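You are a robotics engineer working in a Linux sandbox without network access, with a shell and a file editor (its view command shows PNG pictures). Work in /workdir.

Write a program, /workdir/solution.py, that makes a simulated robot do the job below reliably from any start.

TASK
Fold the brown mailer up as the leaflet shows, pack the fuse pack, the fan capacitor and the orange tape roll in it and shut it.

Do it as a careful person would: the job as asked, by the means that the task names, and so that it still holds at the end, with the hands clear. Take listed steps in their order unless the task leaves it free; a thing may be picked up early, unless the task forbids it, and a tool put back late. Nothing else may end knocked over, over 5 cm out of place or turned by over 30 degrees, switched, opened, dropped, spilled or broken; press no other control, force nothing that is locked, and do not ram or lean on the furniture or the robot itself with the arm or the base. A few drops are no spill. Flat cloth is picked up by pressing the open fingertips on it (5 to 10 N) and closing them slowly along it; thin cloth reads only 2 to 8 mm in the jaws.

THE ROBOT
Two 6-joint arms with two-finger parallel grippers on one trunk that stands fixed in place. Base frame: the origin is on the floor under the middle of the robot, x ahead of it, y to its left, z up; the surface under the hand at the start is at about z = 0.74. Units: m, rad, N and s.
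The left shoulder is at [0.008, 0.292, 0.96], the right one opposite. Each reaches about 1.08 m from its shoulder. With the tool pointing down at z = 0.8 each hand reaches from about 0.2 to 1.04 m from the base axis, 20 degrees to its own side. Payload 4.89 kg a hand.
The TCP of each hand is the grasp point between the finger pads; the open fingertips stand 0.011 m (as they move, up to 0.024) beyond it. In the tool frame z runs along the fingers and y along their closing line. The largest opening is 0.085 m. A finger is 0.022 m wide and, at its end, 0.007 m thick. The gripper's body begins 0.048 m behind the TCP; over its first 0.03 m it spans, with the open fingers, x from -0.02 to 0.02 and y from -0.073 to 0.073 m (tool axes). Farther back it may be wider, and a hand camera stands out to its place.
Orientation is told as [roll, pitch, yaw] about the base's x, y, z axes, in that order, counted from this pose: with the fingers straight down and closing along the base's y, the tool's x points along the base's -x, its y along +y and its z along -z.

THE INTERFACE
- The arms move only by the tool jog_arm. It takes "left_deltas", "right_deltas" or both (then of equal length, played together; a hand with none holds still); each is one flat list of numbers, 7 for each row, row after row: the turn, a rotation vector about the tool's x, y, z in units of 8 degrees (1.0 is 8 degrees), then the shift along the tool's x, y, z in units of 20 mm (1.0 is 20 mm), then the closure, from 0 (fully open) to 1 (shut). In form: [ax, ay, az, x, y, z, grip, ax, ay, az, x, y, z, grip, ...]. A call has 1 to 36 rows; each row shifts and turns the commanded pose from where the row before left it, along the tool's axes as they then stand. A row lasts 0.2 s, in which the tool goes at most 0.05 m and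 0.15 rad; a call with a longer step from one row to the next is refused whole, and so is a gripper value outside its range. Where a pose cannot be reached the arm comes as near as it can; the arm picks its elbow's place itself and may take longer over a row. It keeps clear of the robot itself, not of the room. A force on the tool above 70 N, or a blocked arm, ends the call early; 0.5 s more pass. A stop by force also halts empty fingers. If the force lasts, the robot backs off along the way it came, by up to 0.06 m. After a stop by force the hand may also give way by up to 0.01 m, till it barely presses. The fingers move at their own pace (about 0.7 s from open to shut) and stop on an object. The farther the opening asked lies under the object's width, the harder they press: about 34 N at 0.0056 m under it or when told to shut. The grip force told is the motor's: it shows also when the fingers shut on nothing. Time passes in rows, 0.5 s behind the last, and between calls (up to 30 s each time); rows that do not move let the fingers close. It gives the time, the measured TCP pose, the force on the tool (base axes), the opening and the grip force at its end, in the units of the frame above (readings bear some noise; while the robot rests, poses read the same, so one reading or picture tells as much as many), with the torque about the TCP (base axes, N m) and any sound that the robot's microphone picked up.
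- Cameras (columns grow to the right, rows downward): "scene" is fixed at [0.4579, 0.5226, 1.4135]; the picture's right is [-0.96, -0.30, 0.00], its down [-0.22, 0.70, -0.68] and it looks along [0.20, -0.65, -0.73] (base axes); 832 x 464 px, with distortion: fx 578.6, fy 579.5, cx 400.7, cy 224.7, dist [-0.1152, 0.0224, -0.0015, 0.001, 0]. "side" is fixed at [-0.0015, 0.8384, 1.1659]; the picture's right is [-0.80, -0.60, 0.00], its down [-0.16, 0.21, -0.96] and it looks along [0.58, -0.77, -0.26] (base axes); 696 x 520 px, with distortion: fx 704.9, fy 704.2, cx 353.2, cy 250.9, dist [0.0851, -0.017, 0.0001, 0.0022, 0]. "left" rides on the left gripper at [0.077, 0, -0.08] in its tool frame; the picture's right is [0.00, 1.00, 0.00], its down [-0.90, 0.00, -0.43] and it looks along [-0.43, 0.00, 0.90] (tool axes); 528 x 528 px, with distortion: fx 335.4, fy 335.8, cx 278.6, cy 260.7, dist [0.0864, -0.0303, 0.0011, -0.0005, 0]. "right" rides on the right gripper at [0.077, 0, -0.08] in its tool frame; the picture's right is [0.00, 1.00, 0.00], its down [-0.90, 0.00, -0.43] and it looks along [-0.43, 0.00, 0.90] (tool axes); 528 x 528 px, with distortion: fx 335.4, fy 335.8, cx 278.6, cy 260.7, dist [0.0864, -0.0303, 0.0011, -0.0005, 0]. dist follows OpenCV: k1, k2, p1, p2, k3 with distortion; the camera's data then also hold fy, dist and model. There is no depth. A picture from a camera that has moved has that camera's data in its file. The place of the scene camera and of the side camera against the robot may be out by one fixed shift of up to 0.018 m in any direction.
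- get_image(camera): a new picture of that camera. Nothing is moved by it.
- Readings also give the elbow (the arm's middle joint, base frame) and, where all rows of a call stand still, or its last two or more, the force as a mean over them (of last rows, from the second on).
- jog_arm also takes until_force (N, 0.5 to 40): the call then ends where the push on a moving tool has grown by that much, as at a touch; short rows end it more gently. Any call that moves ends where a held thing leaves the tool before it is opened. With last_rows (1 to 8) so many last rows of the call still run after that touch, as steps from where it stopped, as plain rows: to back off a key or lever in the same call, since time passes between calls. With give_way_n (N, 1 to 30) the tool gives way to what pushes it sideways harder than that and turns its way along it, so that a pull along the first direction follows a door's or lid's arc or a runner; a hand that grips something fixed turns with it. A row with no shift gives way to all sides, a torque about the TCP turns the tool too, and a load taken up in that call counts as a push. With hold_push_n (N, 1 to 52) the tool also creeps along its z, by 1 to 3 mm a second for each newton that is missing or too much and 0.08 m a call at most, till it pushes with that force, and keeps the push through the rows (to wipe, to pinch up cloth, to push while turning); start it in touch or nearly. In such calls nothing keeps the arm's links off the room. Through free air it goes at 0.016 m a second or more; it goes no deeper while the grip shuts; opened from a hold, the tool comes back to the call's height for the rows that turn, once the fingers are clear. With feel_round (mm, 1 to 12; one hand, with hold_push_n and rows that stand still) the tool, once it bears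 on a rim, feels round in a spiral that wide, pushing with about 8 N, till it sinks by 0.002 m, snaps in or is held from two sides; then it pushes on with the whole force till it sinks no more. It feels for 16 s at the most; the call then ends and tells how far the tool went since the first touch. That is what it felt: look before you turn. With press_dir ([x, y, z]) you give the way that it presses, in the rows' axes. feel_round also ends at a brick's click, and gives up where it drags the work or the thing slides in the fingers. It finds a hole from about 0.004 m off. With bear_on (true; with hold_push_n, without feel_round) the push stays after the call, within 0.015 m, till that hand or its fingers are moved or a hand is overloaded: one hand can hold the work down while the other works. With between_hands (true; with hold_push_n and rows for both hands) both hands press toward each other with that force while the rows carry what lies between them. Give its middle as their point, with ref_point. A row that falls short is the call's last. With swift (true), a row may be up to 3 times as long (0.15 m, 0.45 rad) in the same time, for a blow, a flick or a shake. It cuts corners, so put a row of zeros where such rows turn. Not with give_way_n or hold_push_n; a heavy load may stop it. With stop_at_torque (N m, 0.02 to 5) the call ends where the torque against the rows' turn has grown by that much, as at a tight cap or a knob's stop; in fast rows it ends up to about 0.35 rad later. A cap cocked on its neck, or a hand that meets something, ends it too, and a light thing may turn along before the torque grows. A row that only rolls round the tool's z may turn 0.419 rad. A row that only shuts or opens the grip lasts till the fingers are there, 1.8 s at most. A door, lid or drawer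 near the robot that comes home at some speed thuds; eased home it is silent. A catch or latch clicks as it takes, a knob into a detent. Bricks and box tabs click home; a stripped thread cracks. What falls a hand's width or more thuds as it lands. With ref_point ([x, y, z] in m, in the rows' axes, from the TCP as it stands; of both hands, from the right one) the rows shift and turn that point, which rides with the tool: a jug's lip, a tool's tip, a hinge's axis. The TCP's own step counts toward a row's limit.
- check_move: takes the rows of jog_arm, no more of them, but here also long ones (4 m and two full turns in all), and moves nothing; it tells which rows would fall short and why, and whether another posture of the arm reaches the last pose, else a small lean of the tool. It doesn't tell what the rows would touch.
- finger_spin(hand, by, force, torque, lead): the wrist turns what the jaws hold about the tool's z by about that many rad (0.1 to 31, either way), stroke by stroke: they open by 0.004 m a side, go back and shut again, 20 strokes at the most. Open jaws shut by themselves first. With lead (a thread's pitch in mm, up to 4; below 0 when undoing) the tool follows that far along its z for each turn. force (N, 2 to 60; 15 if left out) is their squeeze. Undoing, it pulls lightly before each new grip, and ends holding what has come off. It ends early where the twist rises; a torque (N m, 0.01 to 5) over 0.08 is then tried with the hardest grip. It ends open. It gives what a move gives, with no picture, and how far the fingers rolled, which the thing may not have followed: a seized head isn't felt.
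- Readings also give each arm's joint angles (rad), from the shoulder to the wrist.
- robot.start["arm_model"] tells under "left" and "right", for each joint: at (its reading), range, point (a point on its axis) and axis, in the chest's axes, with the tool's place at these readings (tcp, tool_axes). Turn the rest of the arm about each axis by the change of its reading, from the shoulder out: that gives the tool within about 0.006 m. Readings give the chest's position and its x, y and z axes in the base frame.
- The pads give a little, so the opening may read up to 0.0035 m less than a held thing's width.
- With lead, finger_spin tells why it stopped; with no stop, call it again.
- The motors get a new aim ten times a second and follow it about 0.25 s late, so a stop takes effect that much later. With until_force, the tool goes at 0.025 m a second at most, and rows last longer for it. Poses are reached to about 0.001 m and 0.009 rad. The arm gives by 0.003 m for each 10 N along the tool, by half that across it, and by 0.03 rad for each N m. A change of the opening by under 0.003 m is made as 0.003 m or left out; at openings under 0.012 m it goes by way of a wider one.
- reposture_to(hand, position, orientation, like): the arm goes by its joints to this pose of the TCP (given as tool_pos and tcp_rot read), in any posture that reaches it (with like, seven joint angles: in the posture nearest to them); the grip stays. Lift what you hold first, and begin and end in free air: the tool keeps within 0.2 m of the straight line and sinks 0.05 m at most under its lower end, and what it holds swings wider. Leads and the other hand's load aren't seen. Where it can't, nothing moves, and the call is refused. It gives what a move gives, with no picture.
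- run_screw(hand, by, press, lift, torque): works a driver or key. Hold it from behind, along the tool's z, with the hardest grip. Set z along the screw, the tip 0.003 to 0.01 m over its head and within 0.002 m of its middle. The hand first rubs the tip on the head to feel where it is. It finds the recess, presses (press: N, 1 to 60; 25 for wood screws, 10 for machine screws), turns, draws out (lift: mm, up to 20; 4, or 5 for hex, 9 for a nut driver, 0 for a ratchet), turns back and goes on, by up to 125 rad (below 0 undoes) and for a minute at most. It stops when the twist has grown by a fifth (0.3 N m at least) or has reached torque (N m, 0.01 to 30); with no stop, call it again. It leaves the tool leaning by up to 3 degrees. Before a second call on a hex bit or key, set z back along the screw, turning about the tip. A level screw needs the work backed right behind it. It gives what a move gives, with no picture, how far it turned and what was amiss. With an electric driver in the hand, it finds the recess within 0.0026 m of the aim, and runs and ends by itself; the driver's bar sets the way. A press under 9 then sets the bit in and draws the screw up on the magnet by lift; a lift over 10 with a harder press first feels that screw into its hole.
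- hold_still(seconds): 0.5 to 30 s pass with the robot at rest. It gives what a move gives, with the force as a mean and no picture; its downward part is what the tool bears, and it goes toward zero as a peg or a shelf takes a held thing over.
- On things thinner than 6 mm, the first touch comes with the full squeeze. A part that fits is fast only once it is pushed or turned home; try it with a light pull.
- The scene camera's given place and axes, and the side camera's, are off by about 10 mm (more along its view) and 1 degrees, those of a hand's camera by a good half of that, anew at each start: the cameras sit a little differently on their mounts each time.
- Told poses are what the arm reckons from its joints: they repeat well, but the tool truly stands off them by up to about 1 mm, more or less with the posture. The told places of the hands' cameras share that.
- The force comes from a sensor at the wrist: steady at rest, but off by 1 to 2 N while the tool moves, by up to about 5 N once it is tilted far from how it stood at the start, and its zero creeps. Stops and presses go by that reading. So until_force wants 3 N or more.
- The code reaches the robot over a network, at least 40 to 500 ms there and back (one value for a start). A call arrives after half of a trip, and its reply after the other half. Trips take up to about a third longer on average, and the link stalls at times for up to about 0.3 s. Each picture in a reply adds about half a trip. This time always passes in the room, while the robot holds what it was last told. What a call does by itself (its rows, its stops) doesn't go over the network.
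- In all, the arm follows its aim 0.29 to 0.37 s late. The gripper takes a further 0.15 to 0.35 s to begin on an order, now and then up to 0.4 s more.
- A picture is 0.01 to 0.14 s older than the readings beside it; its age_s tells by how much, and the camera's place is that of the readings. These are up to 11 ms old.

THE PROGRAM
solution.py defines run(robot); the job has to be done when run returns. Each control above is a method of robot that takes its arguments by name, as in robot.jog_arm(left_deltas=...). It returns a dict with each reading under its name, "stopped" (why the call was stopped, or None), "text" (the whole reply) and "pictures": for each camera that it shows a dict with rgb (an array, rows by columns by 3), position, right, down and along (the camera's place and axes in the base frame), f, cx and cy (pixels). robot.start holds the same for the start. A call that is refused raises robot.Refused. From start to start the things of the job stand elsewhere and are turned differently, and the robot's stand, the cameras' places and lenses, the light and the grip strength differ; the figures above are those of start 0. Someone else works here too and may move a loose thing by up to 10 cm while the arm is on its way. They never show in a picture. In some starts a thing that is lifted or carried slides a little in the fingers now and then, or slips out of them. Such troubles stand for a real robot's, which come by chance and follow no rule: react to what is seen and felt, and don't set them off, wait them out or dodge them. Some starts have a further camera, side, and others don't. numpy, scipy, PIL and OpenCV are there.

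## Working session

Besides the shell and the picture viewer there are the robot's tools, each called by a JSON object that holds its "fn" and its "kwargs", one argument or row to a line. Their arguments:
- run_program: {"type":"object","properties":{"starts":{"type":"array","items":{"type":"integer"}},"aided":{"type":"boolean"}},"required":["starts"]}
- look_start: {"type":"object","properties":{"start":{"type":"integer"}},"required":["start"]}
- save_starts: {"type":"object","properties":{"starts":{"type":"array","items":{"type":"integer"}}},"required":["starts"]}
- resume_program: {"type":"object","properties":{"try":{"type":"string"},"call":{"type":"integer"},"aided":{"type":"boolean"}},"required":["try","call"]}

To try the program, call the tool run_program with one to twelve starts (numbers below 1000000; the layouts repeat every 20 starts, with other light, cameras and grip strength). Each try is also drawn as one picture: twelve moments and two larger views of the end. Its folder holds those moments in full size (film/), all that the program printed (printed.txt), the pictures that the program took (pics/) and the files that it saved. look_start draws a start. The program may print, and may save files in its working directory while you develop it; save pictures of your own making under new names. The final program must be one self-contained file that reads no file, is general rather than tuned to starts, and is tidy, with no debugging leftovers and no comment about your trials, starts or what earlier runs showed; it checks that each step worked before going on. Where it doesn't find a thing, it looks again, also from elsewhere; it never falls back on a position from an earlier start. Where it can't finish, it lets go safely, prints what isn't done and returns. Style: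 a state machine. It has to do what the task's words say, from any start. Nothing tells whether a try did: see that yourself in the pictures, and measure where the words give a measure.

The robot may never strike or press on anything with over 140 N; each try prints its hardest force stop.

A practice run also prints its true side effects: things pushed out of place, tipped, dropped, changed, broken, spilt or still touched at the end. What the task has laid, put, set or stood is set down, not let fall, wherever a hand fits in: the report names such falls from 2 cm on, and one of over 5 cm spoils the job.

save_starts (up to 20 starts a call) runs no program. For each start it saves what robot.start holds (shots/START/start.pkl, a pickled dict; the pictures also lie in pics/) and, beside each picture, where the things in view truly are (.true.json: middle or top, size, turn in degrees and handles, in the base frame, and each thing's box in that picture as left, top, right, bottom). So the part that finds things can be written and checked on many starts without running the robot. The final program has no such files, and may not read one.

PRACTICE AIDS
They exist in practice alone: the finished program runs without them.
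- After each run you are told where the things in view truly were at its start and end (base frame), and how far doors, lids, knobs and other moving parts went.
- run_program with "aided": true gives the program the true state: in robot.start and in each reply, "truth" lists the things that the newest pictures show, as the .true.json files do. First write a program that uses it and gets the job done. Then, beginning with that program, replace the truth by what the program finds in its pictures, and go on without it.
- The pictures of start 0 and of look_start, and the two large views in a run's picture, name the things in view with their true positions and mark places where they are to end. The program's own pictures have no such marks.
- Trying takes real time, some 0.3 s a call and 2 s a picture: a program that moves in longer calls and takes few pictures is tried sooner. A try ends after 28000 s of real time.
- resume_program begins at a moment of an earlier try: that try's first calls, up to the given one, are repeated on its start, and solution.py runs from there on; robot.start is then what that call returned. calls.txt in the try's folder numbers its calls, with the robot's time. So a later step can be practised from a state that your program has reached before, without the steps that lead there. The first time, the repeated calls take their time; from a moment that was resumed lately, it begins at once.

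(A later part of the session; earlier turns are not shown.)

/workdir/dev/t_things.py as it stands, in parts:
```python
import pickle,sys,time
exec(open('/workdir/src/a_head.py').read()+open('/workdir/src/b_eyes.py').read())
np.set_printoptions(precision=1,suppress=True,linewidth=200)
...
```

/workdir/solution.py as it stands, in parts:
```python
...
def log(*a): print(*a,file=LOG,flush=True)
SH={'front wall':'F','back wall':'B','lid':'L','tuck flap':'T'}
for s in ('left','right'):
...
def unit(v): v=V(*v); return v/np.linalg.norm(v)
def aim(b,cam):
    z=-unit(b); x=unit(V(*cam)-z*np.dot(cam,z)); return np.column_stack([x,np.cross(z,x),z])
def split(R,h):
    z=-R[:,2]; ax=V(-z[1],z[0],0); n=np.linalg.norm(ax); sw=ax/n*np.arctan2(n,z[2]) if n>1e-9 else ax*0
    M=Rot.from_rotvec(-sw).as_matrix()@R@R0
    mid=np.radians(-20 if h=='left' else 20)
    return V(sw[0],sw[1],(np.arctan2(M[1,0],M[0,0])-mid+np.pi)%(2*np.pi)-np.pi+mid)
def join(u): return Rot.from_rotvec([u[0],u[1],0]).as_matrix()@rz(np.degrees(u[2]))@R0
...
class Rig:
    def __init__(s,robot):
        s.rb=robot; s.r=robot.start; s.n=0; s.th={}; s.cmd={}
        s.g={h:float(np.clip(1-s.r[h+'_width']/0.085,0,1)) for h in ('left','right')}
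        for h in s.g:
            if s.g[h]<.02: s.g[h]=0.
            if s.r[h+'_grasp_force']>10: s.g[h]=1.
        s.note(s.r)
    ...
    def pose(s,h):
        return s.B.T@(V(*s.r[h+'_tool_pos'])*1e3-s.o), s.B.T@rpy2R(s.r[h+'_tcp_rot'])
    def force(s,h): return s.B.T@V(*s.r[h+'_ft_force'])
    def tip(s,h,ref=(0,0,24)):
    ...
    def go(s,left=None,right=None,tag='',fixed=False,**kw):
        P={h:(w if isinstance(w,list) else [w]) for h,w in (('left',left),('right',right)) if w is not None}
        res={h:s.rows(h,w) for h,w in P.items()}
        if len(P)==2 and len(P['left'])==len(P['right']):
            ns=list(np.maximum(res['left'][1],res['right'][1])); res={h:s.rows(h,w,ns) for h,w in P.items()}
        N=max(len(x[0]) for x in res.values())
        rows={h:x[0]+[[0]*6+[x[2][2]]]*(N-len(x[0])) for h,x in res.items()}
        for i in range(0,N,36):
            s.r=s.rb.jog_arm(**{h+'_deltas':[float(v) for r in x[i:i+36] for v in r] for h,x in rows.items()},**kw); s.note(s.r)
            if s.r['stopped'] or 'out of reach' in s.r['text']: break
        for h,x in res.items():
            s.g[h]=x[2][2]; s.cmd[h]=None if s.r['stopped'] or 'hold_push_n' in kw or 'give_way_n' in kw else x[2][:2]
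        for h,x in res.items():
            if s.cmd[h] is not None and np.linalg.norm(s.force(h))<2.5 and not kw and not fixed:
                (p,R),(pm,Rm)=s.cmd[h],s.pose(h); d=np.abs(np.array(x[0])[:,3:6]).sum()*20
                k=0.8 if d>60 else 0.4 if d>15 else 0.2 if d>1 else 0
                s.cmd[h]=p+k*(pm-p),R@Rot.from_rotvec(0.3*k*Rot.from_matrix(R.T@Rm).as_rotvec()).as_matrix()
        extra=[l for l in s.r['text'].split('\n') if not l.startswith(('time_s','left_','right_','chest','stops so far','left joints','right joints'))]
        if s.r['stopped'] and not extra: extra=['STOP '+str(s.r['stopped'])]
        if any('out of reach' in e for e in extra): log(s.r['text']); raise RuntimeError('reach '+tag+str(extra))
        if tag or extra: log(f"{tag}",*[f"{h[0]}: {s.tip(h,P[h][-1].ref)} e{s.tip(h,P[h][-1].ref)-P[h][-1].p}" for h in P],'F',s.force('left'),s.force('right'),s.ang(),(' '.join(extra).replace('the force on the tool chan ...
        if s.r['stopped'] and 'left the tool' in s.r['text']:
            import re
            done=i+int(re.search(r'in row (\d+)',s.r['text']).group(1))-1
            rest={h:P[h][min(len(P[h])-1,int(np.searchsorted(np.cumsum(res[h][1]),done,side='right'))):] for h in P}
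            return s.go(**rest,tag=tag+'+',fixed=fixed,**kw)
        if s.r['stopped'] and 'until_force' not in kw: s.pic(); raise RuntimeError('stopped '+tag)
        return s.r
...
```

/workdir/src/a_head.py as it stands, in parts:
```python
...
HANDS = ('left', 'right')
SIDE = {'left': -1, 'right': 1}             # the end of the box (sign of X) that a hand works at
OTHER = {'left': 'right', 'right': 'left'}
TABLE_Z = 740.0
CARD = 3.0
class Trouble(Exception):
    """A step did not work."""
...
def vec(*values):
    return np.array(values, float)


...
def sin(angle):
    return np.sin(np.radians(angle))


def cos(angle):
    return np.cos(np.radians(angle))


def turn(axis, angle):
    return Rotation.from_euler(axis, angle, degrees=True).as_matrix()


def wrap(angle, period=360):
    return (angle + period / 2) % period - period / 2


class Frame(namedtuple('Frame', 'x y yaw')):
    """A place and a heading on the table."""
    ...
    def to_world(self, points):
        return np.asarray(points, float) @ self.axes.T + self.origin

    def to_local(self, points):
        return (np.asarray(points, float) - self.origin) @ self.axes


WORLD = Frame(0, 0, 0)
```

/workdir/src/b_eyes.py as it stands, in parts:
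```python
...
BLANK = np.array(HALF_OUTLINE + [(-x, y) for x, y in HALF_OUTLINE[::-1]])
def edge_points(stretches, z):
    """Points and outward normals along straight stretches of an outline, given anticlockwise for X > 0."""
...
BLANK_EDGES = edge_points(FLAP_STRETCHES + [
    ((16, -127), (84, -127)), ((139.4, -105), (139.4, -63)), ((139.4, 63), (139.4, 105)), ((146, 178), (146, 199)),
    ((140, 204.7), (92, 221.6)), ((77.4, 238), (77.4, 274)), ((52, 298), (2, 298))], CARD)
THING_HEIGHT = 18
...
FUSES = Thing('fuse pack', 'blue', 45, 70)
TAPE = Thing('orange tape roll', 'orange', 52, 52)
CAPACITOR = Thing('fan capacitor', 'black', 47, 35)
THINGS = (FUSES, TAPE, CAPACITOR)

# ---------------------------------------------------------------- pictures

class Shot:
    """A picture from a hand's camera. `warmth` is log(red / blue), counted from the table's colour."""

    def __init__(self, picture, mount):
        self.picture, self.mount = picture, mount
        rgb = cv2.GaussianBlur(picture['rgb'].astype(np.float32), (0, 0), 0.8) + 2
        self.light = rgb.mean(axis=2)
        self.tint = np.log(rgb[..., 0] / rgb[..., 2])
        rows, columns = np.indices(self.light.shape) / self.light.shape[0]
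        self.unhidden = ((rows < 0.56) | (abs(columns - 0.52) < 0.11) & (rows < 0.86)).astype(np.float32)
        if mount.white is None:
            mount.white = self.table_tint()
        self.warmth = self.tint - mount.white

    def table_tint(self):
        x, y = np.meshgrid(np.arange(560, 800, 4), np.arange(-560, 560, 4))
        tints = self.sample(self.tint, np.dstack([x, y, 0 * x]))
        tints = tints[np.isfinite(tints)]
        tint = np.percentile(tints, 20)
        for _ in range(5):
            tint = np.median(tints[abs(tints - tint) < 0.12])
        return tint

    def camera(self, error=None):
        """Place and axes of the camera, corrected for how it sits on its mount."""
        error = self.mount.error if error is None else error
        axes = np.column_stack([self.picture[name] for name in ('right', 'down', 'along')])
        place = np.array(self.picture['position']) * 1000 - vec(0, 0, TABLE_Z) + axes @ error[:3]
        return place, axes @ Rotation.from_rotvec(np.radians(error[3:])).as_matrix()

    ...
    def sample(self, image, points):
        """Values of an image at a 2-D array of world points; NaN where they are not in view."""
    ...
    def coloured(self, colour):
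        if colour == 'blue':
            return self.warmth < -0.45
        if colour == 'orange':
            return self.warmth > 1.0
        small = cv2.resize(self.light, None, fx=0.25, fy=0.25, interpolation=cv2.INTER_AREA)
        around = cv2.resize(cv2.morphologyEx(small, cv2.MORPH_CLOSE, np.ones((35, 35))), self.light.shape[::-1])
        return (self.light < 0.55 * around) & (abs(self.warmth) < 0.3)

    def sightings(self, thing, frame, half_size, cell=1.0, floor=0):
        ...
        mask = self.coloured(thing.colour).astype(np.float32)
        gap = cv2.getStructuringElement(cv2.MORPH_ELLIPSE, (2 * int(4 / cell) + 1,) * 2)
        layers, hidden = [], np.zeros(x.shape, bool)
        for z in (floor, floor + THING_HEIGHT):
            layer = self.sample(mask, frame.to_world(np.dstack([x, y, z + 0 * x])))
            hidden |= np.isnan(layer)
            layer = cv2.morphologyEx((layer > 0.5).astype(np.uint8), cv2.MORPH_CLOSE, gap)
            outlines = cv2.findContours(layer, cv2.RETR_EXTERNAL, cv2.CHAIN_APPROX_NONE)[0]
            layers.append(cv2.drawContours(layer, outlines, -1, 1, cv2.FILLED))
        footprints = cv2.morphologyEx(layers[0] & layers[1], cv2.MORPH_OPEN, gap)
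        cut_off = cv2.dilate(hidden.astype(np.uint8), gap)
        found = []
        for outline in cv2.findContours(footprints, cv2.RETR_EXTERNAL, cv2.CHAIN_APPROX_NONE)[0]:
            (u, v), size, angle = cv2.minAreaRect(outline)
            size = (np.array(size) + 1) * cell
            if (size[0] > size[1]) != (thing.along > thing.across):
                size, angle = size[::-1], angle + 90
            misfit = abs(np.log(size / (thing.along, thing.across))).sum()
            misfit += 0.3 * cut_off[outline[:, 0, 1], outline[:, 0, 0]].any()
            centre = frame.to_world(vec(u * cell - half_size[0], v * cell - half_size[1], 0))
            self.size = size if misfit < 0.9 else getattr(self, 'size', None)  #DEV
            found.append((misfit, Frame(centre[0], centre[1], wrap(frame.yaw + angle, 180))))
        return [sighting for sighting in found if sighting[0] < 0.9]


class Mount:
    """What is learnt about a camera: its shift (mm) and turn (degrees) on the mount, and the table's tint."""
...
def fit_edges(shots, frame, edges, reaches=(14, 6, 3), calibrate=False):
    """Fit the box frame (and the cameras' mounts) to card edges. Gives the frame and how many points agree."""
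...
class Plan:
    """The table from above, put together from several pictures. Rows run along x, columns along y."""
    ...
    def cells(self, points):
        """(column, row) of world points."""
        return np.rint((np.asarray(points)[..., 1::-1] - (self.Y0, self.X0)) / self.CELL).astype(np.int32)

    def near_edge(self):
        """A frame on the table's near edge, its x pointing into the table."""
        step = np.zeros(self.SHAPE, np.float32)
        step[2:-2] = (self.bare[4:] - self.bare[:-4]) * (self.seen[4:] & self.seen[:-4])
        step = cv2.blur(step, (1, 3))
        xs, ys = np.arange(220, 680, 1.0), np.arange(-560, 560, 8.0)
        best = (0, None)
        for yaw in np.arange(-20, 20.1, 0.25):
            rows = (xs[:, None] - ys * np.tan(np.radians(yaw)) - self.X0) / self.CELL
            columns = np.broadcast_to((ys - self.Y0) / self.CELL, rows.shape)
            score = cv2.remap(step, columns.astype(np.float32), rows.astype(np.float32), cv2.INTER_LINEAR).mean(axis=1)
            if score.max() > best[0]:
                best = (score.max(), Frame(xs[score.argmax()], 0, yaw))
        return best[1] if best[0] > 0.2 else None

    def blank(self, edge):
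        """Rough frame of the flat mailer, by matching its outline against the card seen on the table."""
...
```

```bash
cd /workdir/src; python3 - <<'E'
s=open('b_eyes.py').read()
s=s.replace("""    def __init__(self, picture, mount):
        self.picture, self.mount = picture, mount
""","""    def __init__(self, picture, mount, table_z=TABLE_Z):
        self.picture, self.mount, self.table_z = picture, mount, table_z
""").replace("vec(0, 0, TABLE_Z) + axes","vec(0, 0, self.table_z) + axes")
s=s.replace("""        self.tint = np.log(rgb[..., 0] / rgb[..., 2])
""","""        self.tints = np.log(rgb[..., :1] / rgb[..., 1:])
""").replace("""        self.warmth = self.tint - mount.white
""","""        self.redness, self.warmth = np.moveaxis(self.tints - mount.white, -1, 0).copy()
""").replace("""        tints = self.sample(self.tint, np.dstack([x, y, 0 * x]))
        tints = tints[np.isfinite(tints)]
        tint = np.percentile(tints, 20)
        for _ in range(5):
            tint = np.median(tints[abs(tints - tint) < 0.12])
        return tint
""","""        tints = np.dstack([self.sample(self.tints[..., k].copy(), np.dstack([x, y, 0 * x])) for k in (0, 1)])
        tints = tints[np.isfinite(tints[..., 0])]
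        tint = np.percentile(tints, 20, axis=0)
        for _ in range(5):
            tint = np.median(tints[abs(tints[:, 1] - tint[1]) < 0.12], axis=0)
        return tint
""").replace("`warmth` is log(red / blue), counted from the table's colour.","`redness` is log(red / green), `warmth` log(red / blue); the table has 0.")
s=s.replace("return self.warmth > 1.0","return (self.redness > 0.38) & (self.warmth > 0.55)")
s=s.replace("""            layers.append(cv2.drawContours(layer, outlines, -1, 1, cv2.FILLED))
""","""            for outline in outlines:
                cv2.fillConvexPoly(layer, cv2.convexHull(outline), 1)
            layers.append(layer)
""")
s=s.replace("sighting[0] < 0.9]","sighting[0] < 0.7]")
s=s.replace("""    def near_edge(self):""","""    def draw(self, frame, corners, image):
        \"\"\"Fill a polygon that is given in a frame.\"\"\"
        cv2.fillPoly(image, [self.cells(frame.to_world(np.pad(corners, ((0, 0), (0, 1)))))], 1)

    def distance_from(self, mask):
        return cv2.distanceTransform((mask == 0).astype(np.uint8), cv2.DIST_L2, 5) * self.CELL

    def at(self, image, frame):
        column, row = np.clip(self.cells(frame.origin), 0, np.array(self.SHAPE[::-1]) - 1)
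        return image[row, column]

    def bare_around(self, frame):
        \"\"\"The share of bare table on a ring round a place.\"\"\"
        ring = (abs(np.hypot(self.x - frame.x, self.y - frame.y) - 58) < 8) & self.seen
        return self.bare[ring].mean() if ring.any() else 0

    def near_edge(self):""")
open('b_eyes.py','w').write(s)
E
cat > c_arms.py <<'E'


# ---------------------------------------------------------------- moving the arms

FULL_OPENING = 85
SHUT_TIP = vec(0, 0, 24)
CAMERA, CAMERA_TILT = vec(77, 0, -80), 25.4
DOWN = np.diag([-1.0, 1.0, -1.0])
FRONT, LEFT, RIGHT = vec(0, -1, 0), vec(-1, 0, 0), vec(1, 0, 0)


class Move(namedtuple('Move', 'point axes opening ref step', defaults=(None, SHUT_TIP, 25))):
    """Bring `ref` (tool frame) to `point`, with the tool's axes and the jaws' opening, by at most `step` a row."""

    def shifted(self, x, y, z):
        return self._replace(point=vec(*self.point) + (x, y, z))

    def slow(self, step):
        return self._replace(step=step)

    def with_opening(self, opening):
        return self._replace(opening=opening)


def tip_reach(opening):
    """How far the fingertips stand beyond the TCP."""
    return 11 + 13 * np.sqrt(max(0, 1 - (opening / FULL_OPENING) ** 2))


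def tips(opening, finger=0):
    """The middle between the fingertips, or the inner edge of the tip of finger +1 or -1."""
    return vec(0, finger * opening / 2, tip_reach(opening))


def tool(back, camera):
    """Tool axes with the wrist toward `back` and the camera on the side toward `camera`."""
    z = -unit(back)
    x = unit(camera - z * np.dot(camera, z))
    return np.column_stack([x, np.cross(z, x), z])


def leaning(side, outward, forward=0):
    """Jaws that close along X, with the wrist leaning out over one end of the box and toward the robot."""
    return tool((side * sin(outward), -sin(forward), cos(outward) * cos(forward)), FRONT)


def finger_toward(axes, direction):
    return 1 if axes[:, 1] @ direction > 0 else -1


def against(point, normal, axes, opening=0, fingers=(-1, 1)):
    """The move that sets a fingertip against the plane through `point` with the outward `normal`."""
    corners = np.array([(x, finger * (opening / 2 + y), tip_reach(opening) - back - bevel) for finger in fingers
                        for y, back in ((0, 0), (7, 0), (13, 6)) for x, bevel in ((-11, 3), (-8, 0), (8, 0), (11, 3))])
    ref = corners[corners[:, 2] > corners[:, 2].max() - 0.1].mean(axis=0)
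    return Move(point - normal * ((corners - ref) @ axes.T @ normal).min(), axes, opening, ref)


def swing_and_heading(axes, hand):
    """Coordinates for turning the tool in which the wrist never has to pass its stops."""
    back = -axes[:, 2]
    axis = vec(-back[1], back[0], 0)
    swing = axis * np.arctan2(np.linalg.norm(axis), back[2]) / max(np.linalg.norm(axis), 1e-9)
    rest = Rotation.from_rotvec(-swing).as_matrix() @ axes @ DOWN
    middle = 20 * SIDE[hand]
    return vec(*np.degrees(swing[:2]), middle + wrap(np.degrees(np.arctan2(rest[1, 0], rest[0, 0])) - middle))


def axes_from(coordinates):
    swing = Rotation.from_rotvec(np.radians([*coordinates[:2], 0])).as_matrix()
    return swing @ turn('z', coordinates[2]) @ DOWN


class Arms:
    """Both arms. Moves, poses and forces are given in `frame`."""
    TURN_PER_ROW = 7

    def __init__(self, robot):
        self.robot, self.reading = robot, robot.start
        self.frame, self.table_z = WORLD, TABLE_Z
        self.aim = dict.fromkeys(HANDS)             # the commanded pose (world), if it isn't the measured one
        self.opening = dict.fromkeys(HANDS, FULL_OPENING)
        self.heard = ''

    def measured(self, hand):
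        return (np.array(self.reading[hand + '_tool_pos']) * 1000 - vec(0, 0, self.table_z),
                Rotation.from_euler('xyz', self.reading[hand + '_tcp_rot']).as_matrix() @ DOWN)

    def here(self, hand, ref=SHUT_TIP, commanded=False):
        """The hand's pose as a move."""
        place, axes = commanded and self.aim[hand] or self.measured(hand)
        return Move(self.frame.to_local(place + axes @ ref), self.frame.axes.T @ axes, None, ref)

    def force(self, hand):
        return np.array(self.reading[hand + '_ft_force']) @ self.frame.axes

    def width(self, hand):
        return self.reading[hand + '_width'] * 1000

    def grip_force(self, hand):
        return self.reading[hand + '_grasp_force']

    def plan(self, hand, moves, counts=None):
        """Rows for jog_arm, the number of rows for each move, and the pose at the end."""
        place, axes = self.aim[hand] or self.measured(hand)
        opening, rows, used = self.opening[hand], [], []
        for k, move in enumerate(moves):
            start, goal = place + axes @ move.ref, self.frame.to_world(move.point)
            first, last = swing_and_heading(axes, hand), swing_and_heading(self.frame.axes @ move.axes, hand)
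            need = max(np.linalg.norm(goal - start) / move.step, np.linalg.norm(last - first) / self.TURN_PER_ROW)
            used.append(counts[k] if counts else max(1, int(np.ceil(need - 1e-3))))
            opening = opening if move.opening is None else move.opening
            for share in np.arange(1, used[-1] + 1) / used[-1]:
                new_axes = axes_from(first + (last - first) * share)
                new_place = start + (goal - start) * share - new_axes @ move.ref
                rows.append([*Rotation.from_matrix(axes.T @ new_axes).as_rotvec() / np.radians(8),
                             *(new_place - place) @ axes / 20, np.clip(1 - opening / FULL_OPENING, 0, 1)])
                place, axes = new_place, new_axes
        return np.array(rows), used, (place, axes)

    def reaches(self, hand, moves):
        rows = self.plan(hand, moves)[0]
        for count in range(36, len(rows), 36):
            rows = rows[:36]
        try:
            text = self.robot.check_move(**{hand + '_deltas': rows.ravel().tolist()})['text']
        except self.robot.Refused:
            return False
        return 'short' not in text

    def go(self, paths, carrying=False, **options):
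        """Play moves, given for each hand. Tells whether a guarded move touched or a carried thing was lost."""
        paths = {hand: moves if isinstance(moves, list) else [moves] for hand, moves in paths.items()}
        plans = {hand: self.plan(hand, moves) for hand, moves in paths.items()}
        if len(paths) == 2 and len(paths['left']) == len(paths['right']):
            counts = np.maximum(plans['left'][1], plans['right'][1]).tolist()
            plans = {hand: self.plan(hand, moves, counts) for hand, moves in paths.items()}
        total = max(len(plan[0]) for plan in plans.values())
        rows = {hand: np.vstack([plan[0]] + [plan[0][-1] * vec(0, 0, 0, 0, 0, 0, 1)] * (total - len(plan[0])))
                for hand, plan in plans.items()}
        for first in range(0, total, 36):
            try:
                self.reading = self.robot.jog_arm(**options, **{
                    hand + '_deltas': rows[hand][first:first + 36].ravel().tolist() for hand in paths})
            except self.robot.Refused as refusal:
                self.aim.update(dict.fromkeys(paths))
                raise Trouble(f'a move was refused ({refusal})')
            text = self.reading['text']
            self.heard += ' '.join(re.findall(r'heard: .*', text))
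            cut_short = self.reading['stopped'] or 'out of reach' in text
            if cut_short:
                break
        row = re.search(r'in row (\d+)', text) if cut_short else None
        done = first + int(row.group(1)) - 1 if row else total - 1
        for hand, plan in plans.items():
            self.opening[hand] = FULL_OPENING * (1 - rows[hand][min(done, total - 1), 6])
            self.aim[hand] = None if cut_short else plan[2]
            if not cut_short and not options:
                self.correct_drift(hand, abs(rows[hand][:, 3:6]).sum() * 20)
        self.report(paths)  #DEV
        if not cut_short:
            return False
        if 'out of reach' in text:
            raise Trouble('a pose is out of reach')
        if 'left the tool' in text and not carrying:
            left = {hand: moves[min(len(moves) - 1, np.searchsorted(np.cumsum(plans[hand][1]), done, 'right')):]
                    for hand, moves in paths.items()}
            return self.go(left, **options)
        if 'left the tool' in text or 'until_force' in options:
            return True
        raise Trouble(f'the arm was stopped ({self.reading["stopped"]})')

    def correct_drift(self, hand, travel):
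        """In free air the measured pose is the commanded one: pull the reckoning toward it."""
        if np.linalg.norm(self.force(hand)) < 2.5:
            (place, axes), (true_place, true_axes) = self.aim[hand], self.measured(hand)
            share = 0.8 if travel > 60 else 0.4 if travel > 15 else 0.2 if travel > 1 else 0
            error = Rotation.from_matrix(axes.T @ true_axes).as_rotvec()
            self.aim[hand] = (place + share * (true_place - place),
                              axes @ Rotation.from_rotvec(0.3 * share * error).as_matrix())

    def grip(self, hand, opening, rows=4):
        self.go({hand: [self.here(hand, commanded=True).with_opening(opening)] * rows})

    def bear_down(self, hand, force):
        """Shift the aim until the hand presses straight down with this force."""
        for _ in range(2):
            shift = (self.force(hand) - vec(0, 0, force)) * 0.27
            self.go({hand: [self.here(hand, commanded=True).shifted(*np.clip(shift, -8, 8)).slow(4)] * 3})

    def back_out(self, hand, opening, distance, *then):
        """Open the jaws where they are, draw them back along the fingers and go on."""
        here = self.here(hand).with_opening(opening)
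        self.go({hand: [here] * 4 + [here.shifted(*-distance * here.axes[:, 2]), *then]})

    def wait(self, seconds):
        self.reading = self.robot.hold_still(seconds=seconds)
E
cat > d_poses.py <<'E'


# ---------------------------------------------------------------- where the fingers go on the card (box frame)

PIVOT = vec(0, 40, 0)                       # the middle of the smallest circle round the blank
LID_HINGE, LID_DEPTH = vec(0, 55, 74.5), 104.5
HOLD_X = -30                                # where the left hand holds the front wall
WALL_X = 89.5                               # the middle of a rolled side wall


def forward(angle):
    """The direction of a panel that has risen by `angle` from lying toward the robot."""
    return vec(0, -cos(angle), sin(angle))


def backward(angle):
    """The direction of a panel that has risen by `angle` from lying away from the robot."""
    return vec(0, cos(angle), sin(angle))


def fork(angle, lean, radius, offset):
    """Open jaws round the front edge, as floor and front wall rise as one about the back crease."""
    point = vec(HOLD_X, 54, 1.5) + radius * forward(angle) + offset * forward(angle + 90) + 20 * forward(lean + 90)
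    return Move(point, tool(forward(lean), LEFT), 40, tips(40))


def front_grip(floor, wall, slant=25, radius=42, opening=0, offset=0):
    """The left hand on the front wall, with the floor raised about the back crease; both angles from the table."""
    point = vec(HOLD_X, 54, 1.5) + 108 * forward(floor) + radius * forward(wall) + offset * forward(wall + 90)
    return Move(point, tool(forward(wall) * cos(slant) + LEFT * sin(slant), LEFT), opening)


def behind_back_wall(angle, gap=0, x=None):
    """The right fingertip against the outside of the back wall."""
    def blend(*values):
        return np.interp(angle, (60, 90, 130, 165), values)
    axes = tool((blend(.6, .6, .5, .45), blend(.65, .5, .3, .25), blend(.45, .6, .8, .85)),
                vec(blend(.7, .7, 1, 1), blend(-.7, -.7, -.5, 0), 0))
    outside = backward(angle - 90)
    point = vec(blend(65, 50, 25, 15) if x is None else x, 54, 1.5) + 58 * backward(angle)
    return against(point + (1.5 + gap) * outside, outside, axes)


def on_flap(side, root, inward, radius, angle, gap=0):
    """A fingertip behind an ear or a wing, which is hinged at `root` and folded `inward` by `angle`."""
    outward = vec(side, 0, 0)
    outside = sin(angle) * outward - cos(angle) * inward
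    swing = np.interp(angle, (0, 30, 170), (0.15, 0, -0.3) if inward[1] < 0 else (-0.1, 0, 0.3))
    point = root + radius * (cos(angle) * outward + sin(angle) * inward) + (1.5 + gap) * outside
    return against(point, outside, tool((0.76 * side, swing, 0.6), FRONT))


def on_ear(side, wall, angle, gap=0):
    """`wall` is 1 for the back wall's ear and -1 for the front wall's."""
    height = np.interp(angle, (0, 45, 170), (18, 20, 24)) if wall > 0 else 40
    return on_flap(side, vec(90 * side, 54 * wall, 1.5 + height), wall * FRONT, 36, angle, gap)


def on_wing(side, angle, gap=0):
    return on_flap(side, LID_HINGE + vec(82 * side, 0, 0) + 52 * backward(84), backward(174), 44, angle, gap)


class SideFlap:
    """Finger places on the side flap at one end: outer wall, wall top and inner wall, in a row."""

    def __init__(self, side):
        self.side = side
        self.inner = finger_toward(leaning(side, 0), -side * RIGHT)

    def along(self, angle):
        return vec(self.side * cos(angle), 0, sin(angle))

    def on_inner_wall(self, outer, fold, distance, lean, opening):
        """The inner finger on the inner wall, with the outer wall raised and both top creases bent by `fold`."""
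        normal = self.along(outer + 2 * fold - 90)
        point = (vec(93 * self.side, 0, 1.5) + 73 * self.along(outer) + 7 * self.along(outer + fold)
                 + distance * self.along(outer + 2 * fold) + 1.5 * normal)
        return against(point, normal, leaning(self.side, lean), opening, (self.inner,))

    def low(self, x, z):
        """The outer fingertip near the table."""
        return Move((self.side * x, 0, z), leaning(self.side, 50), 50, tips(50, -self.inner), 10)

    def on_outer_wall(self, angle):
        normal = self.along(angle - 90)
        radius = np.interp(angle, (10, 45, 90), (61, 58, 50))
        point = vec(93 * self.side, 0, 1.5) + radius * self.along(angle) + 1.5 * normal
        return against(point, normal, leaning(self.side, 50), np.interp(angle, (10, 90), (50, 70)), (-self.inner,))

    def squeeze(self, fold):
        """One finger keeps the outer wall upright while the other bends the inner wall down."""
        lean, opening = np.interp(fold, (35, 45, 70, 90), (45, 38, 18, 8)), 60
        for _ in range(4):
            move = self.on_inner_wall(90, fold, 45, lean, opening)
            outer_tip = move.point + move.axes @ (tips(opening, -self.inner) - move.ref)
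            opening = np.clip(opening + (95.5 - self.side * outer_tip[0]) / cos(lean), 3, 80)
        return self.on_inner_wall(90, fold, 45, lean, opening)

    def astride(self, x, z, opening, lean=0):
        return Move((self.side * x, 0, z), leaning(self.side, lean), opening, tips(max(opening, 10)), 8)


def tuck_grip(lid, tuck, opening=0, distance=30):
    """The right hand on the tuck flap from its free edge; `lid` is counted from lying open."""
    direction = backward(lid + tuck)
    point = LID_HINGE + LID_DEPTH * backward(lid) + distance * direction + 15 * RIGHT
    return Move(point, tool(direction * cos(25) + RIGHT * sin(25), RIGHT), opening)


def behind_lid(angle, gap=0):
    def blend(*values):
        return np.interp(angle, (70, 90, 130, 180), values)
    axes = tool((blend(.6, .6, .5, .35), blend(.6, .5, .3, 0), blend(.5, .6, .8, .9)), vec(1, blend(-1, -1, -.5, 0), 0))
    outside = backward(angle - 90)
    point = LID_HINGE + blend(45, 40, 20, 10) * RIGHT + 82 * backward(angle) + (1.5 + gap) * outside
    return against(point, outside, axes)


def over_tuck_crease(ajar, tuck, beyond=45):
    """One fingertip on the lid, which stands `ajar`, and one on the tuck flap."""
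    crease = LID_HINGE + LID_DEPTH * forward(ajar)
    on_lid = crease - 30 * forward(ajar) + 1.5 * forward(ajar + 90)
    on_tuck = crease + beyond * forward(ajar - tuck) + 1.5 * forward(ajar - tuck + 90)
    span = on_lid - on_tuck
    opening = np.linalg.norm(span)
    return Move((on_lid + on_tuck) / 2, tool((0, -span[2], span[1]), RIGHT), opening, tips(opening), 6)


def on_lid(ajar, lean=0, opening=50, before=25):
    """The rear finger on the lid, `before` its front edge."""
    axes = tool((0, -sin(lean), cos(lean)), RIGHT)
    point = LID_HINGE + (LID_DEPTH - before) * forward(ajar) + 1.5 * forward(ajar + 90)
    return Move(point, axes, opening, tips(opening, finger_toward(axes, -FRONT)), 6)


def viewpoint(place, heading, pitch):
    """The camera at a place, looking down and by `pitch` toward `heading`."""
    return Move(place, turn('z', heading) @ turn('y', CAMERA_TILT - pitch) @ DOWN, FULL_OPENING, CAMERA, 35)


def rectangle(x0, x1, y0, y1):
    return np.array([(x0, y0), (x1, y0), (x1, y1), (x0, y1)])
E
cat > e_job.py <<'E'


# ---------------------------------------------------------------- the job

OVERHANG_Y = 87             # the table's edge lies this far in front of the floor's middle while the walls are raised
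WORK_X = 560                # the box is folded no nearer to the robot than this
SLOTS = {TAPE: (16, -20), FUSES: (-7, 26), CAPACITOR: (-19, -21)}
TAPE_PUSHED_TO = 45
RIM_EDGES = tuple(np.vstack(parts) for parts in zip(edge_points([((94.3, -45), (94.3, 40))], 76),
                                                    edge_points([((16, -55.5), (84, -55.5))], 74.5)))


class Job:
    """A state machine: each state is a method that does one step and names the next state."""

    def __init__(self, robot):
        self.robot, self.arms = robot, Arms(robot)
        self.mounts = {hand: Mount() for hand in HANDS}
        self.shots, self.plan, self.edge, self.box = [], None, None, None
        self.places = {}
        self.packed = []
        self.table_felt = False
        self.rounds = 0

    def run(self):
        state = 'survey'
        while state:
            try:
                self.enter(state)  #DEV
                state = getattr(self, state)()
            except Trouble as trouble:
                print(f'Not done: stopped at "{state}" because {trouble}.')
                return
        print('The mailer is folded, packed and shut.')

    def go(self, hand, *moves, **options):
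        return self.arms.go({hand: list(moves)}, **options)

    def use(self, frame):
        self.arms.frame = frame

    # ------------------------------------------------------------ looking

    def shoot(self, hand):
        return Shot(self.robot.get_image(camera=hand)['pictures'][hand], self.mounts[hand], self.arms.table_z)

    def look(self, views):
        """Go to the views, come to rest and take a picture with each hand."""
        self.arms.go({hand: [view] * 3 for hand, view in views.items()})
        return [self.shoot(hand) for hand in views]

    def home(self, *hands):
        frame = self.arms.frame
        self.use(WORLD)
        self.arms.go({hand: Move((480, -380 * SIDE[hand], 280), DOWN, FULL_OPENING, step=35) for hand in hands})
        self.use(frame)

    def scan(self):
        """Look over the whole table and note where the things are."""
        self.use(WORLD)
        self.shots = []
        for x, z, pitch in ((560, 560, 8), (640, 520, 32)):
            self.shots += self.look({hand: viewpoint((x, -270 * SIDE[hand], z), 0, pitch) for hand in HANDS})
        self.plan = Plan(self.shots)
        self.edge = self.edge or self.plan.near_edge()
        if self.edge is None:
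            raise Trouble("the table's edge was not found")
        self.places = {}
        middle = Frame(*self.edge.to_world(vec(270, 0, 0))[:2], self.edge.yaw)
        for thing in THINGS:
            sightings = [sighting for shot in self.shots for sighting in shot.sightings(thing, middle, (260, 680), 2)
                         if self.plan.bare_around(sighting[1]) > 0.5]
            if sightings:
                self.places[thing] = min(sightings)[1]

    def survey(self):
        self.rounds += 1
        if self.rounds > 14:
            raise Trouble('the blank would not come to lie at the edge')
        self.scan()
        rough = self.plan.blank(self.edge)
        self.box, agreeing = fit_edges(self.shots, rough, BLANK_EDGES) if rough else (None, 0)
        if agreeing < 40 or len(self.places) < len(THINGS):
            raise Trouble('not everything was found')
        if not self.table_felt:
            return 'feel_table'
        if self.in_the_way():
            return 'clear'
        off = self.at_edge().to_local(self.box.origin)
        return 'measure' if abs(off[0]) < 25 and abs(off[1]) < 5 and abs(self.turn_needed()) < 3 else 'slide'

    def feel_table(self):
        self.home('right')
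        self.use(self.box)
        above = Move((0, 0, 22), self.box.axes.T @ DOWN, 0)
        self.go('left', above.shifted(0, 0, 40).slow(35))
        if not self.go('left', above, above.shifted(0, 0, -40).slow(2), until_force=5):
            raise Trouble('the table was not felt')
        self.arms.wait(0.5)
        self.felt = self.arms.here('left').point[2] - CARD, self.arms.force('left')  #DEV
        self.table_felt = True
        self.go('left', above.shifted(0, 0, 60))
        return 'survey'

    def measure(self):
        """See the blank from several sides, which gives both its place and how the cameras sit."""
        self.use(WORLD)
        middle = self.box.to_world(PIVOT)
        shots = list(self.shots)
        for hand in HANDS:
            self.home(OTHER[hand])
            for heading, height in ((80, 420), (-100, 330)):
                shots += self.look({hand: viewpoint(middle + (0, 0, height), -SIDE[hand] * heading, 12)})
        self.box, agreeing = fit_edges(shots, self.box, BLANK_EDGES, calibrate=True)
        self.home('right')
        self.edge = Plan(self.shots).near_edge() or self.edge
        if agreeing < 250:
            return 'survey'
        overhang = self.edge.to_local(self.box.origin)[0]
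        return 'raise_walls' if abs(overhang - OVERHANG_Y) < 8 else 'survey'

    # ------------------------------------------------------------ making room and sliding the blank to the edge

    def at_edge(self):
        return Frame(*self.edge.to_world(vec(OVERHANG_Y, -15, 0))[:2], self.edge.yaw - 90)

    def at_work(self):
        return Frame(max(WORK_X, self.at_edge().x), 0, -90)

    def turn_needed(self):
        return wrap(self.at_edge().yaw - self.box.yaw)

    def room_needed(self):
        """How far each place on the table lies from what the blank and the hands will sweep."""
        swept = np.zeros(Plan.SHAPE, np.uint8)
        start, goal = self.box.to_world(PIVOT), self.at_edge().to_world(PIVOT)
        for share in np.linspace(0, 1, 40):
            for pivot, yaw in ((start + share * (goal - start), self.box.yaw),
                               (goal, self.box.yaw + share * self.turn_needed())):
                self.plan.draw(Frame(*pivot[:2], yaw), BLANK - PIVOT[:2], swept)
        work = self.at_work()
        self.plan.draw(work, rectangle(-250, 250, self.edge.x - work.x, 130), swept)
        self.plan.draw(work, rectangle(-400, 400, -45, 45), swept)
        self.plan.draw(work, rectangle(-190, 190, 0, 500), swept)
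        return self.plan.distance_from(swept)

    def in_the_way(self):
        room = self.room_needed()
        return [thing for thing, place in self.places.items()
                if self.plan.at(room, place) < np.hypot(thing.across, thing.along) / 2 + 18]

    def clear(self):
        """Set aside what lies in the way, the outermost first."""
        room = self.room_needed()
        cluttered = (self.plan.bare < 0.5).astype(np.uint8)
        for place in self.places.values():
            cv2.circle(cluttered, self.plan.cells(place.origin).tolist(), 15, 0, cv2.FILLED)
        self.plan.draw(Frame(*self.box.to_world(PIVOT)[:2], self.box.yaw), (BLANK - PIVOT[:2]) * 1.08, swept := 0 * cluttered)
        cluttered = cv2.morphologyEx(cluttered & (1 - swept), cv2.MORPH_OPEN, np.ones((2, 2)))
        depth = self.plan.x - self.edge.x
        free = (room > 80) & (self.plan.distance_from(cluttered) > 75) & (depth < 400) & (self.plan.x < 860)
        free &= abs(self.plan.y) < 560
        for thing in sorted(self.in_the_way(), key=lambda thing: -abs(self.places[thing].y)):
            place = self.places[thing]
            cost = np.hypot(self.plan.x - place.x, self.plan.y - place.y) + 1e4 * ~free
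            for other in set(self.places) - {thing}:
                cost += 1e4 * (np.hypot(self.plan.x - self.places[other].x, self.plan.y - self.places[other].y) < 115)
            cost += 1e4 * (self.plan.y * place.y < 0)
            cell = np.unravel_index(cost.argmin(), cost.shape)
            if cost[cell] > 1e4:
                raise Trouble(f'there is no room for the {thing.name}')
            if not self.set_aside(thing, Frame(self.plan.x[cell], self.plan.y[cell], 0)):
                break
        return 'survey'

    def set_aside(self, thing, spot):
        hand = self.hand_for(thing)
        self.home(OTHER[hand])
        held = self.pick(hand, thing)
        if not held:
            return False
        height = self.carrying_height(thing, spot.origin)
        down = held._replace(point=spot.origin + (0, 0, held.point[2]), axes=DOWN)
        if self.go(hand, held.shifted(0, 0, height).slow(8), down.shifted(0, 0, height).slow(20), carrying=True):
            self.arms.back_out(hand, FULL_OPENING, 100)
            return False
        self.set_down(hand, thing, down, 24)
        self.go(hand, down.shifted(0, 0, 140).with_opening(None))
        self.places[thing] = spot
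        return True

    def slide(self):
        """Two fingertips drag the blank to the edge and turn it there."""
        angle = np.clip(self.turn_needed() * 1.05, -75, 75)
        start, goal = self.box.to_world(PIVOT), self.at_edge().to_world(PIVOT)
        self.use(Frame(*start[:2], -90 - angle / 2))
        shift = self.arms.frame.to_local(goal) * 1.05
        fingers = {hand: Move(vec(85 * SIDE[hand], 0, 0), leaning(SIDE[hand], 22), 0) for hand in HANDS}
        self.arms.go({hand: [move.shifted(30 * SIDE[hand], 0, 120).slow(35), move.shifted(0, 0, 10), move.slow(3)]
                      for hand, move in fingers.items()})
        if min(self.arms.force(hand)[2] for hand in HANDS) < 3:
            self.arms.go({hand: move.shifted(0, 0, 80) for hand, move in fingers.items()})
            return 'survey'
        turns = [turn('z', part) for part in np.linspace(0, angle, int(abs(angle) / 3) + 2)]
        paths = {hand: [Move(shift + spin @ move.point, spin @ move.axes, step=8) for spin in turns]
                 for hand, move in fingers.items()}
        self.arms.go(paths)
        self.arms.go({hand: path[-1].shifted(0, 0, 80).slow(25) for hand, path in paths.items()})
        return 'survey'

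    # ------------------------------------------------------------ handling the things

    def hand_for(self, thing):
        return 'left' if self.places[thing].y > 0 else 'right'

    def pick(self, hand, thing, lean=0):
        """Look closely and grip the thing. Gives the gripping move (world), or None if it is not in the jaws."""
        self.use(WORLD)
        for _ in range(3):
            place = self.places[thing]
            heading = self.grip_heading(thing)
            above = Move(place.origin + (0, 0, 115), turn('z', heading) @ DOWN, FULL_OPENING, tips(FULL_OPENING), 35)
            sightings = self.look({hand: above})[0].sightings(thing, place, (130, 130))
            if not sightings:
                return None
            self.places[thing] = min(sightings)[1]
            if np.linalg.norm(self.places[thing].origin - place.origin) < 25:
                break
        axes = turn('z', self.grip_heading(thing)) @ turn('y', -lean) @ DOWN
        grip = Move(self.places[thing].origin + (0, 0, 5 + 11 * sin(lean)), axes,
                    min(FULL_OPENING, thing.across + 26), tips(thing.across))
        self.go(hand, grip.shifted(0, 0, 26))
        if not self.go(hand, grip.slow(5), until_force=8):
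            for squeeze in (2, 5):
                self.arms.grip(hand, thing.across - squeeze)
                if self.arms.grip_force(hand) > 6:
                    return grip.with_opening(None)
        self.arms.back_out(hand, grip.opening, 100)
        return None

    def grip_heading(self, thing):
        """Square to the thing; for a round one, with the fingers away from its nearest neighbour."""
        place = self.places[thing]
        if thing.across != thing.along:
            return wrap(place.yaw, 180)
        offsets = [other.origin - place.origin for name, other in self.places.items() if name != thing]
        nearest = min(offsets, key=np.linalg.norm, default=vec(999, 0, 0))
        return wrap(np.degrees(np.arctan2(nearest[1], nearest[0])), 180) if np.linalg.norm(nearest) < 110 else 0

    def carrying_height(self, thing, goal):
        """Just off the table, unless another thing lies near the way."""
        way = np.linspace(self.places[thing].origin, goal * (1, 1, 0), 30)
        blocked = any(np.linalg.norm(way - place.origin, axis=1).min() < 90
                      for other, place in self.places.items() if other != thing)
        return THING_HEIGHT + 8 if blocked else 10

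    def set_down(self, hand, thing, move, release):
        """Lower the thing until it stands, and open the jaws by `release`."""
        self.go(hand, move.shifted(0, 0, -2).slow(4), until_force=4)
        self.arms.grip(hand, min(FULL_OPENING, thing.across + release), 5)

    # ------------------------------------------------------------ front wall and back wall

    def raise_walls(self):
        """Lift the floor by its overhanging front wall to crease the back wall, then crease the front wall."""
        arms = self.arms
        self.use(self.box)
        pin = Move((45, 105, 14), tool((0.45, 0.5, 0.75), vec(0.5, 0.55, -0.67)), 0)
        arms.go({'left': fork(0, 45, 205, 40), 'right': pin})
        arms.go({'left': fork(0, 45, 195, -16), 'right': pin.shifted(0, 0, -9)})
        arms.bear_down('right', 25)
        self.go('left', *(fork(*place) for place in ((0, 45, 169, -16), (2, 45, 169, -10), (10, 45, 168, -9),
                (20, 45, 166, -8), (30, 45, 162, -6), (40, 45, 158, -3), (48, 48, 150, -1.5))))
        self.go('left', *(front_grip(angle, angle, np.interp(angle, (60, 95), (0, 25)), opening=10, offset=3)
                          for angle in range(50, 96, 5)))
        self.go('left', *[front_grip(95, 95)] * 5)
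        self.check_hold('left', CARD, 'front wall')
        off = arms.here('right')
        self.go('right', off.shifted(10, 12, 20),
                off.shifted(220, 0, 150)._replace(axes=tool((0.5, 0.2, 0.8), vec(0.5, 0.55, -0.67))))
        self.go('left', *(front_grip(angle, angle, radius=41) for angle in (*range(100, 141, 5), 140, 140, 140)))
        arms.wait(3)
        self.go('left', *(front_grip(angle, angle) for angle in range(135, 79, -5)))
        self.go('left', *(front_grip(angle, np.interp(angle, (0, 80), (90, 80))) for angle in range(75, -1, -5)))
        upright = front_grip(0, 90)
        self.go('left', upright.shifted(0, 0, 6))
        self.box = self.at_work()
        self.use(self.box)
        self.go('left', upright.shifted(0, 0, 6).slow(15), upright)
        self.go('left', *(front_grip(0, angle) for angle in (95, 100, 105, 110, 115, 120, 120, 120)))
        arms.wait(3)
        self.go('left', *(front_grip(0, angle) for angle in range(115, 89, -5)))
        self.check_hold('left', CARD, 'front wall')
        return 'crease_back_wall'

    def check_hold(self, hand, thickness, name):
        if not thickness / 2 < self.arms.width(hand) < thickness + 3:
            raise Trouble(f'the {name} is not in the jaws')

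    def crease_back_wall(self):
        """Bend the back wall far over, so that it springs back to upright."""
        behind = behind_back_wall(55, 12)
        self.arms.go({'left': front_grip(0, 50),
                      'right': [behind.shifted(160, 0, 100), behind.shifted(110, 0, 10), behind]})
        self.go('right', *map(behind_back_wall, (60, 70, 80, 90, 100, 110, 120, 130, 135, 140, 145, 150, 150)))
        for angle in range(155, 176, 5):
            self.go('right', *[behind_back_wall(angle)] * 2)
            if self.arms.force('right')[2] > 22:
                break
        self.arms.wait(3)
        clear = behind_back_wall(80, 10)
        self.go('right', *map(behind_back_wall, range(angle - 5, 79, -8)), clear, clear.shifted(70, 10, 0))
        self.go('left', front_grip(0, 90))
        return 'right_ears'

    def straighten_back_wall(self):
        behind, clear = behind_back_wall(65, 12, 65), behind_back_wall(80, 10, 65)
        self.go('right', behind._replace(point=(230, 20, 100)), behind.shifted(110, 10, 10), behind)
        self.go('right', *(behind_back_wall(angle, x=65) for angle in (70, 80, 85, 90, 93, 96, 99, 99, 99)))
        self.arms.wait(2)
        self.go('right', clear, clear.shifted(110, 10, 10), clear._replace(point=(260, 0, 100)))

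    # ------------------------------------------------------------ ears and side walls

    def bend_flap(self, hand, place, start):
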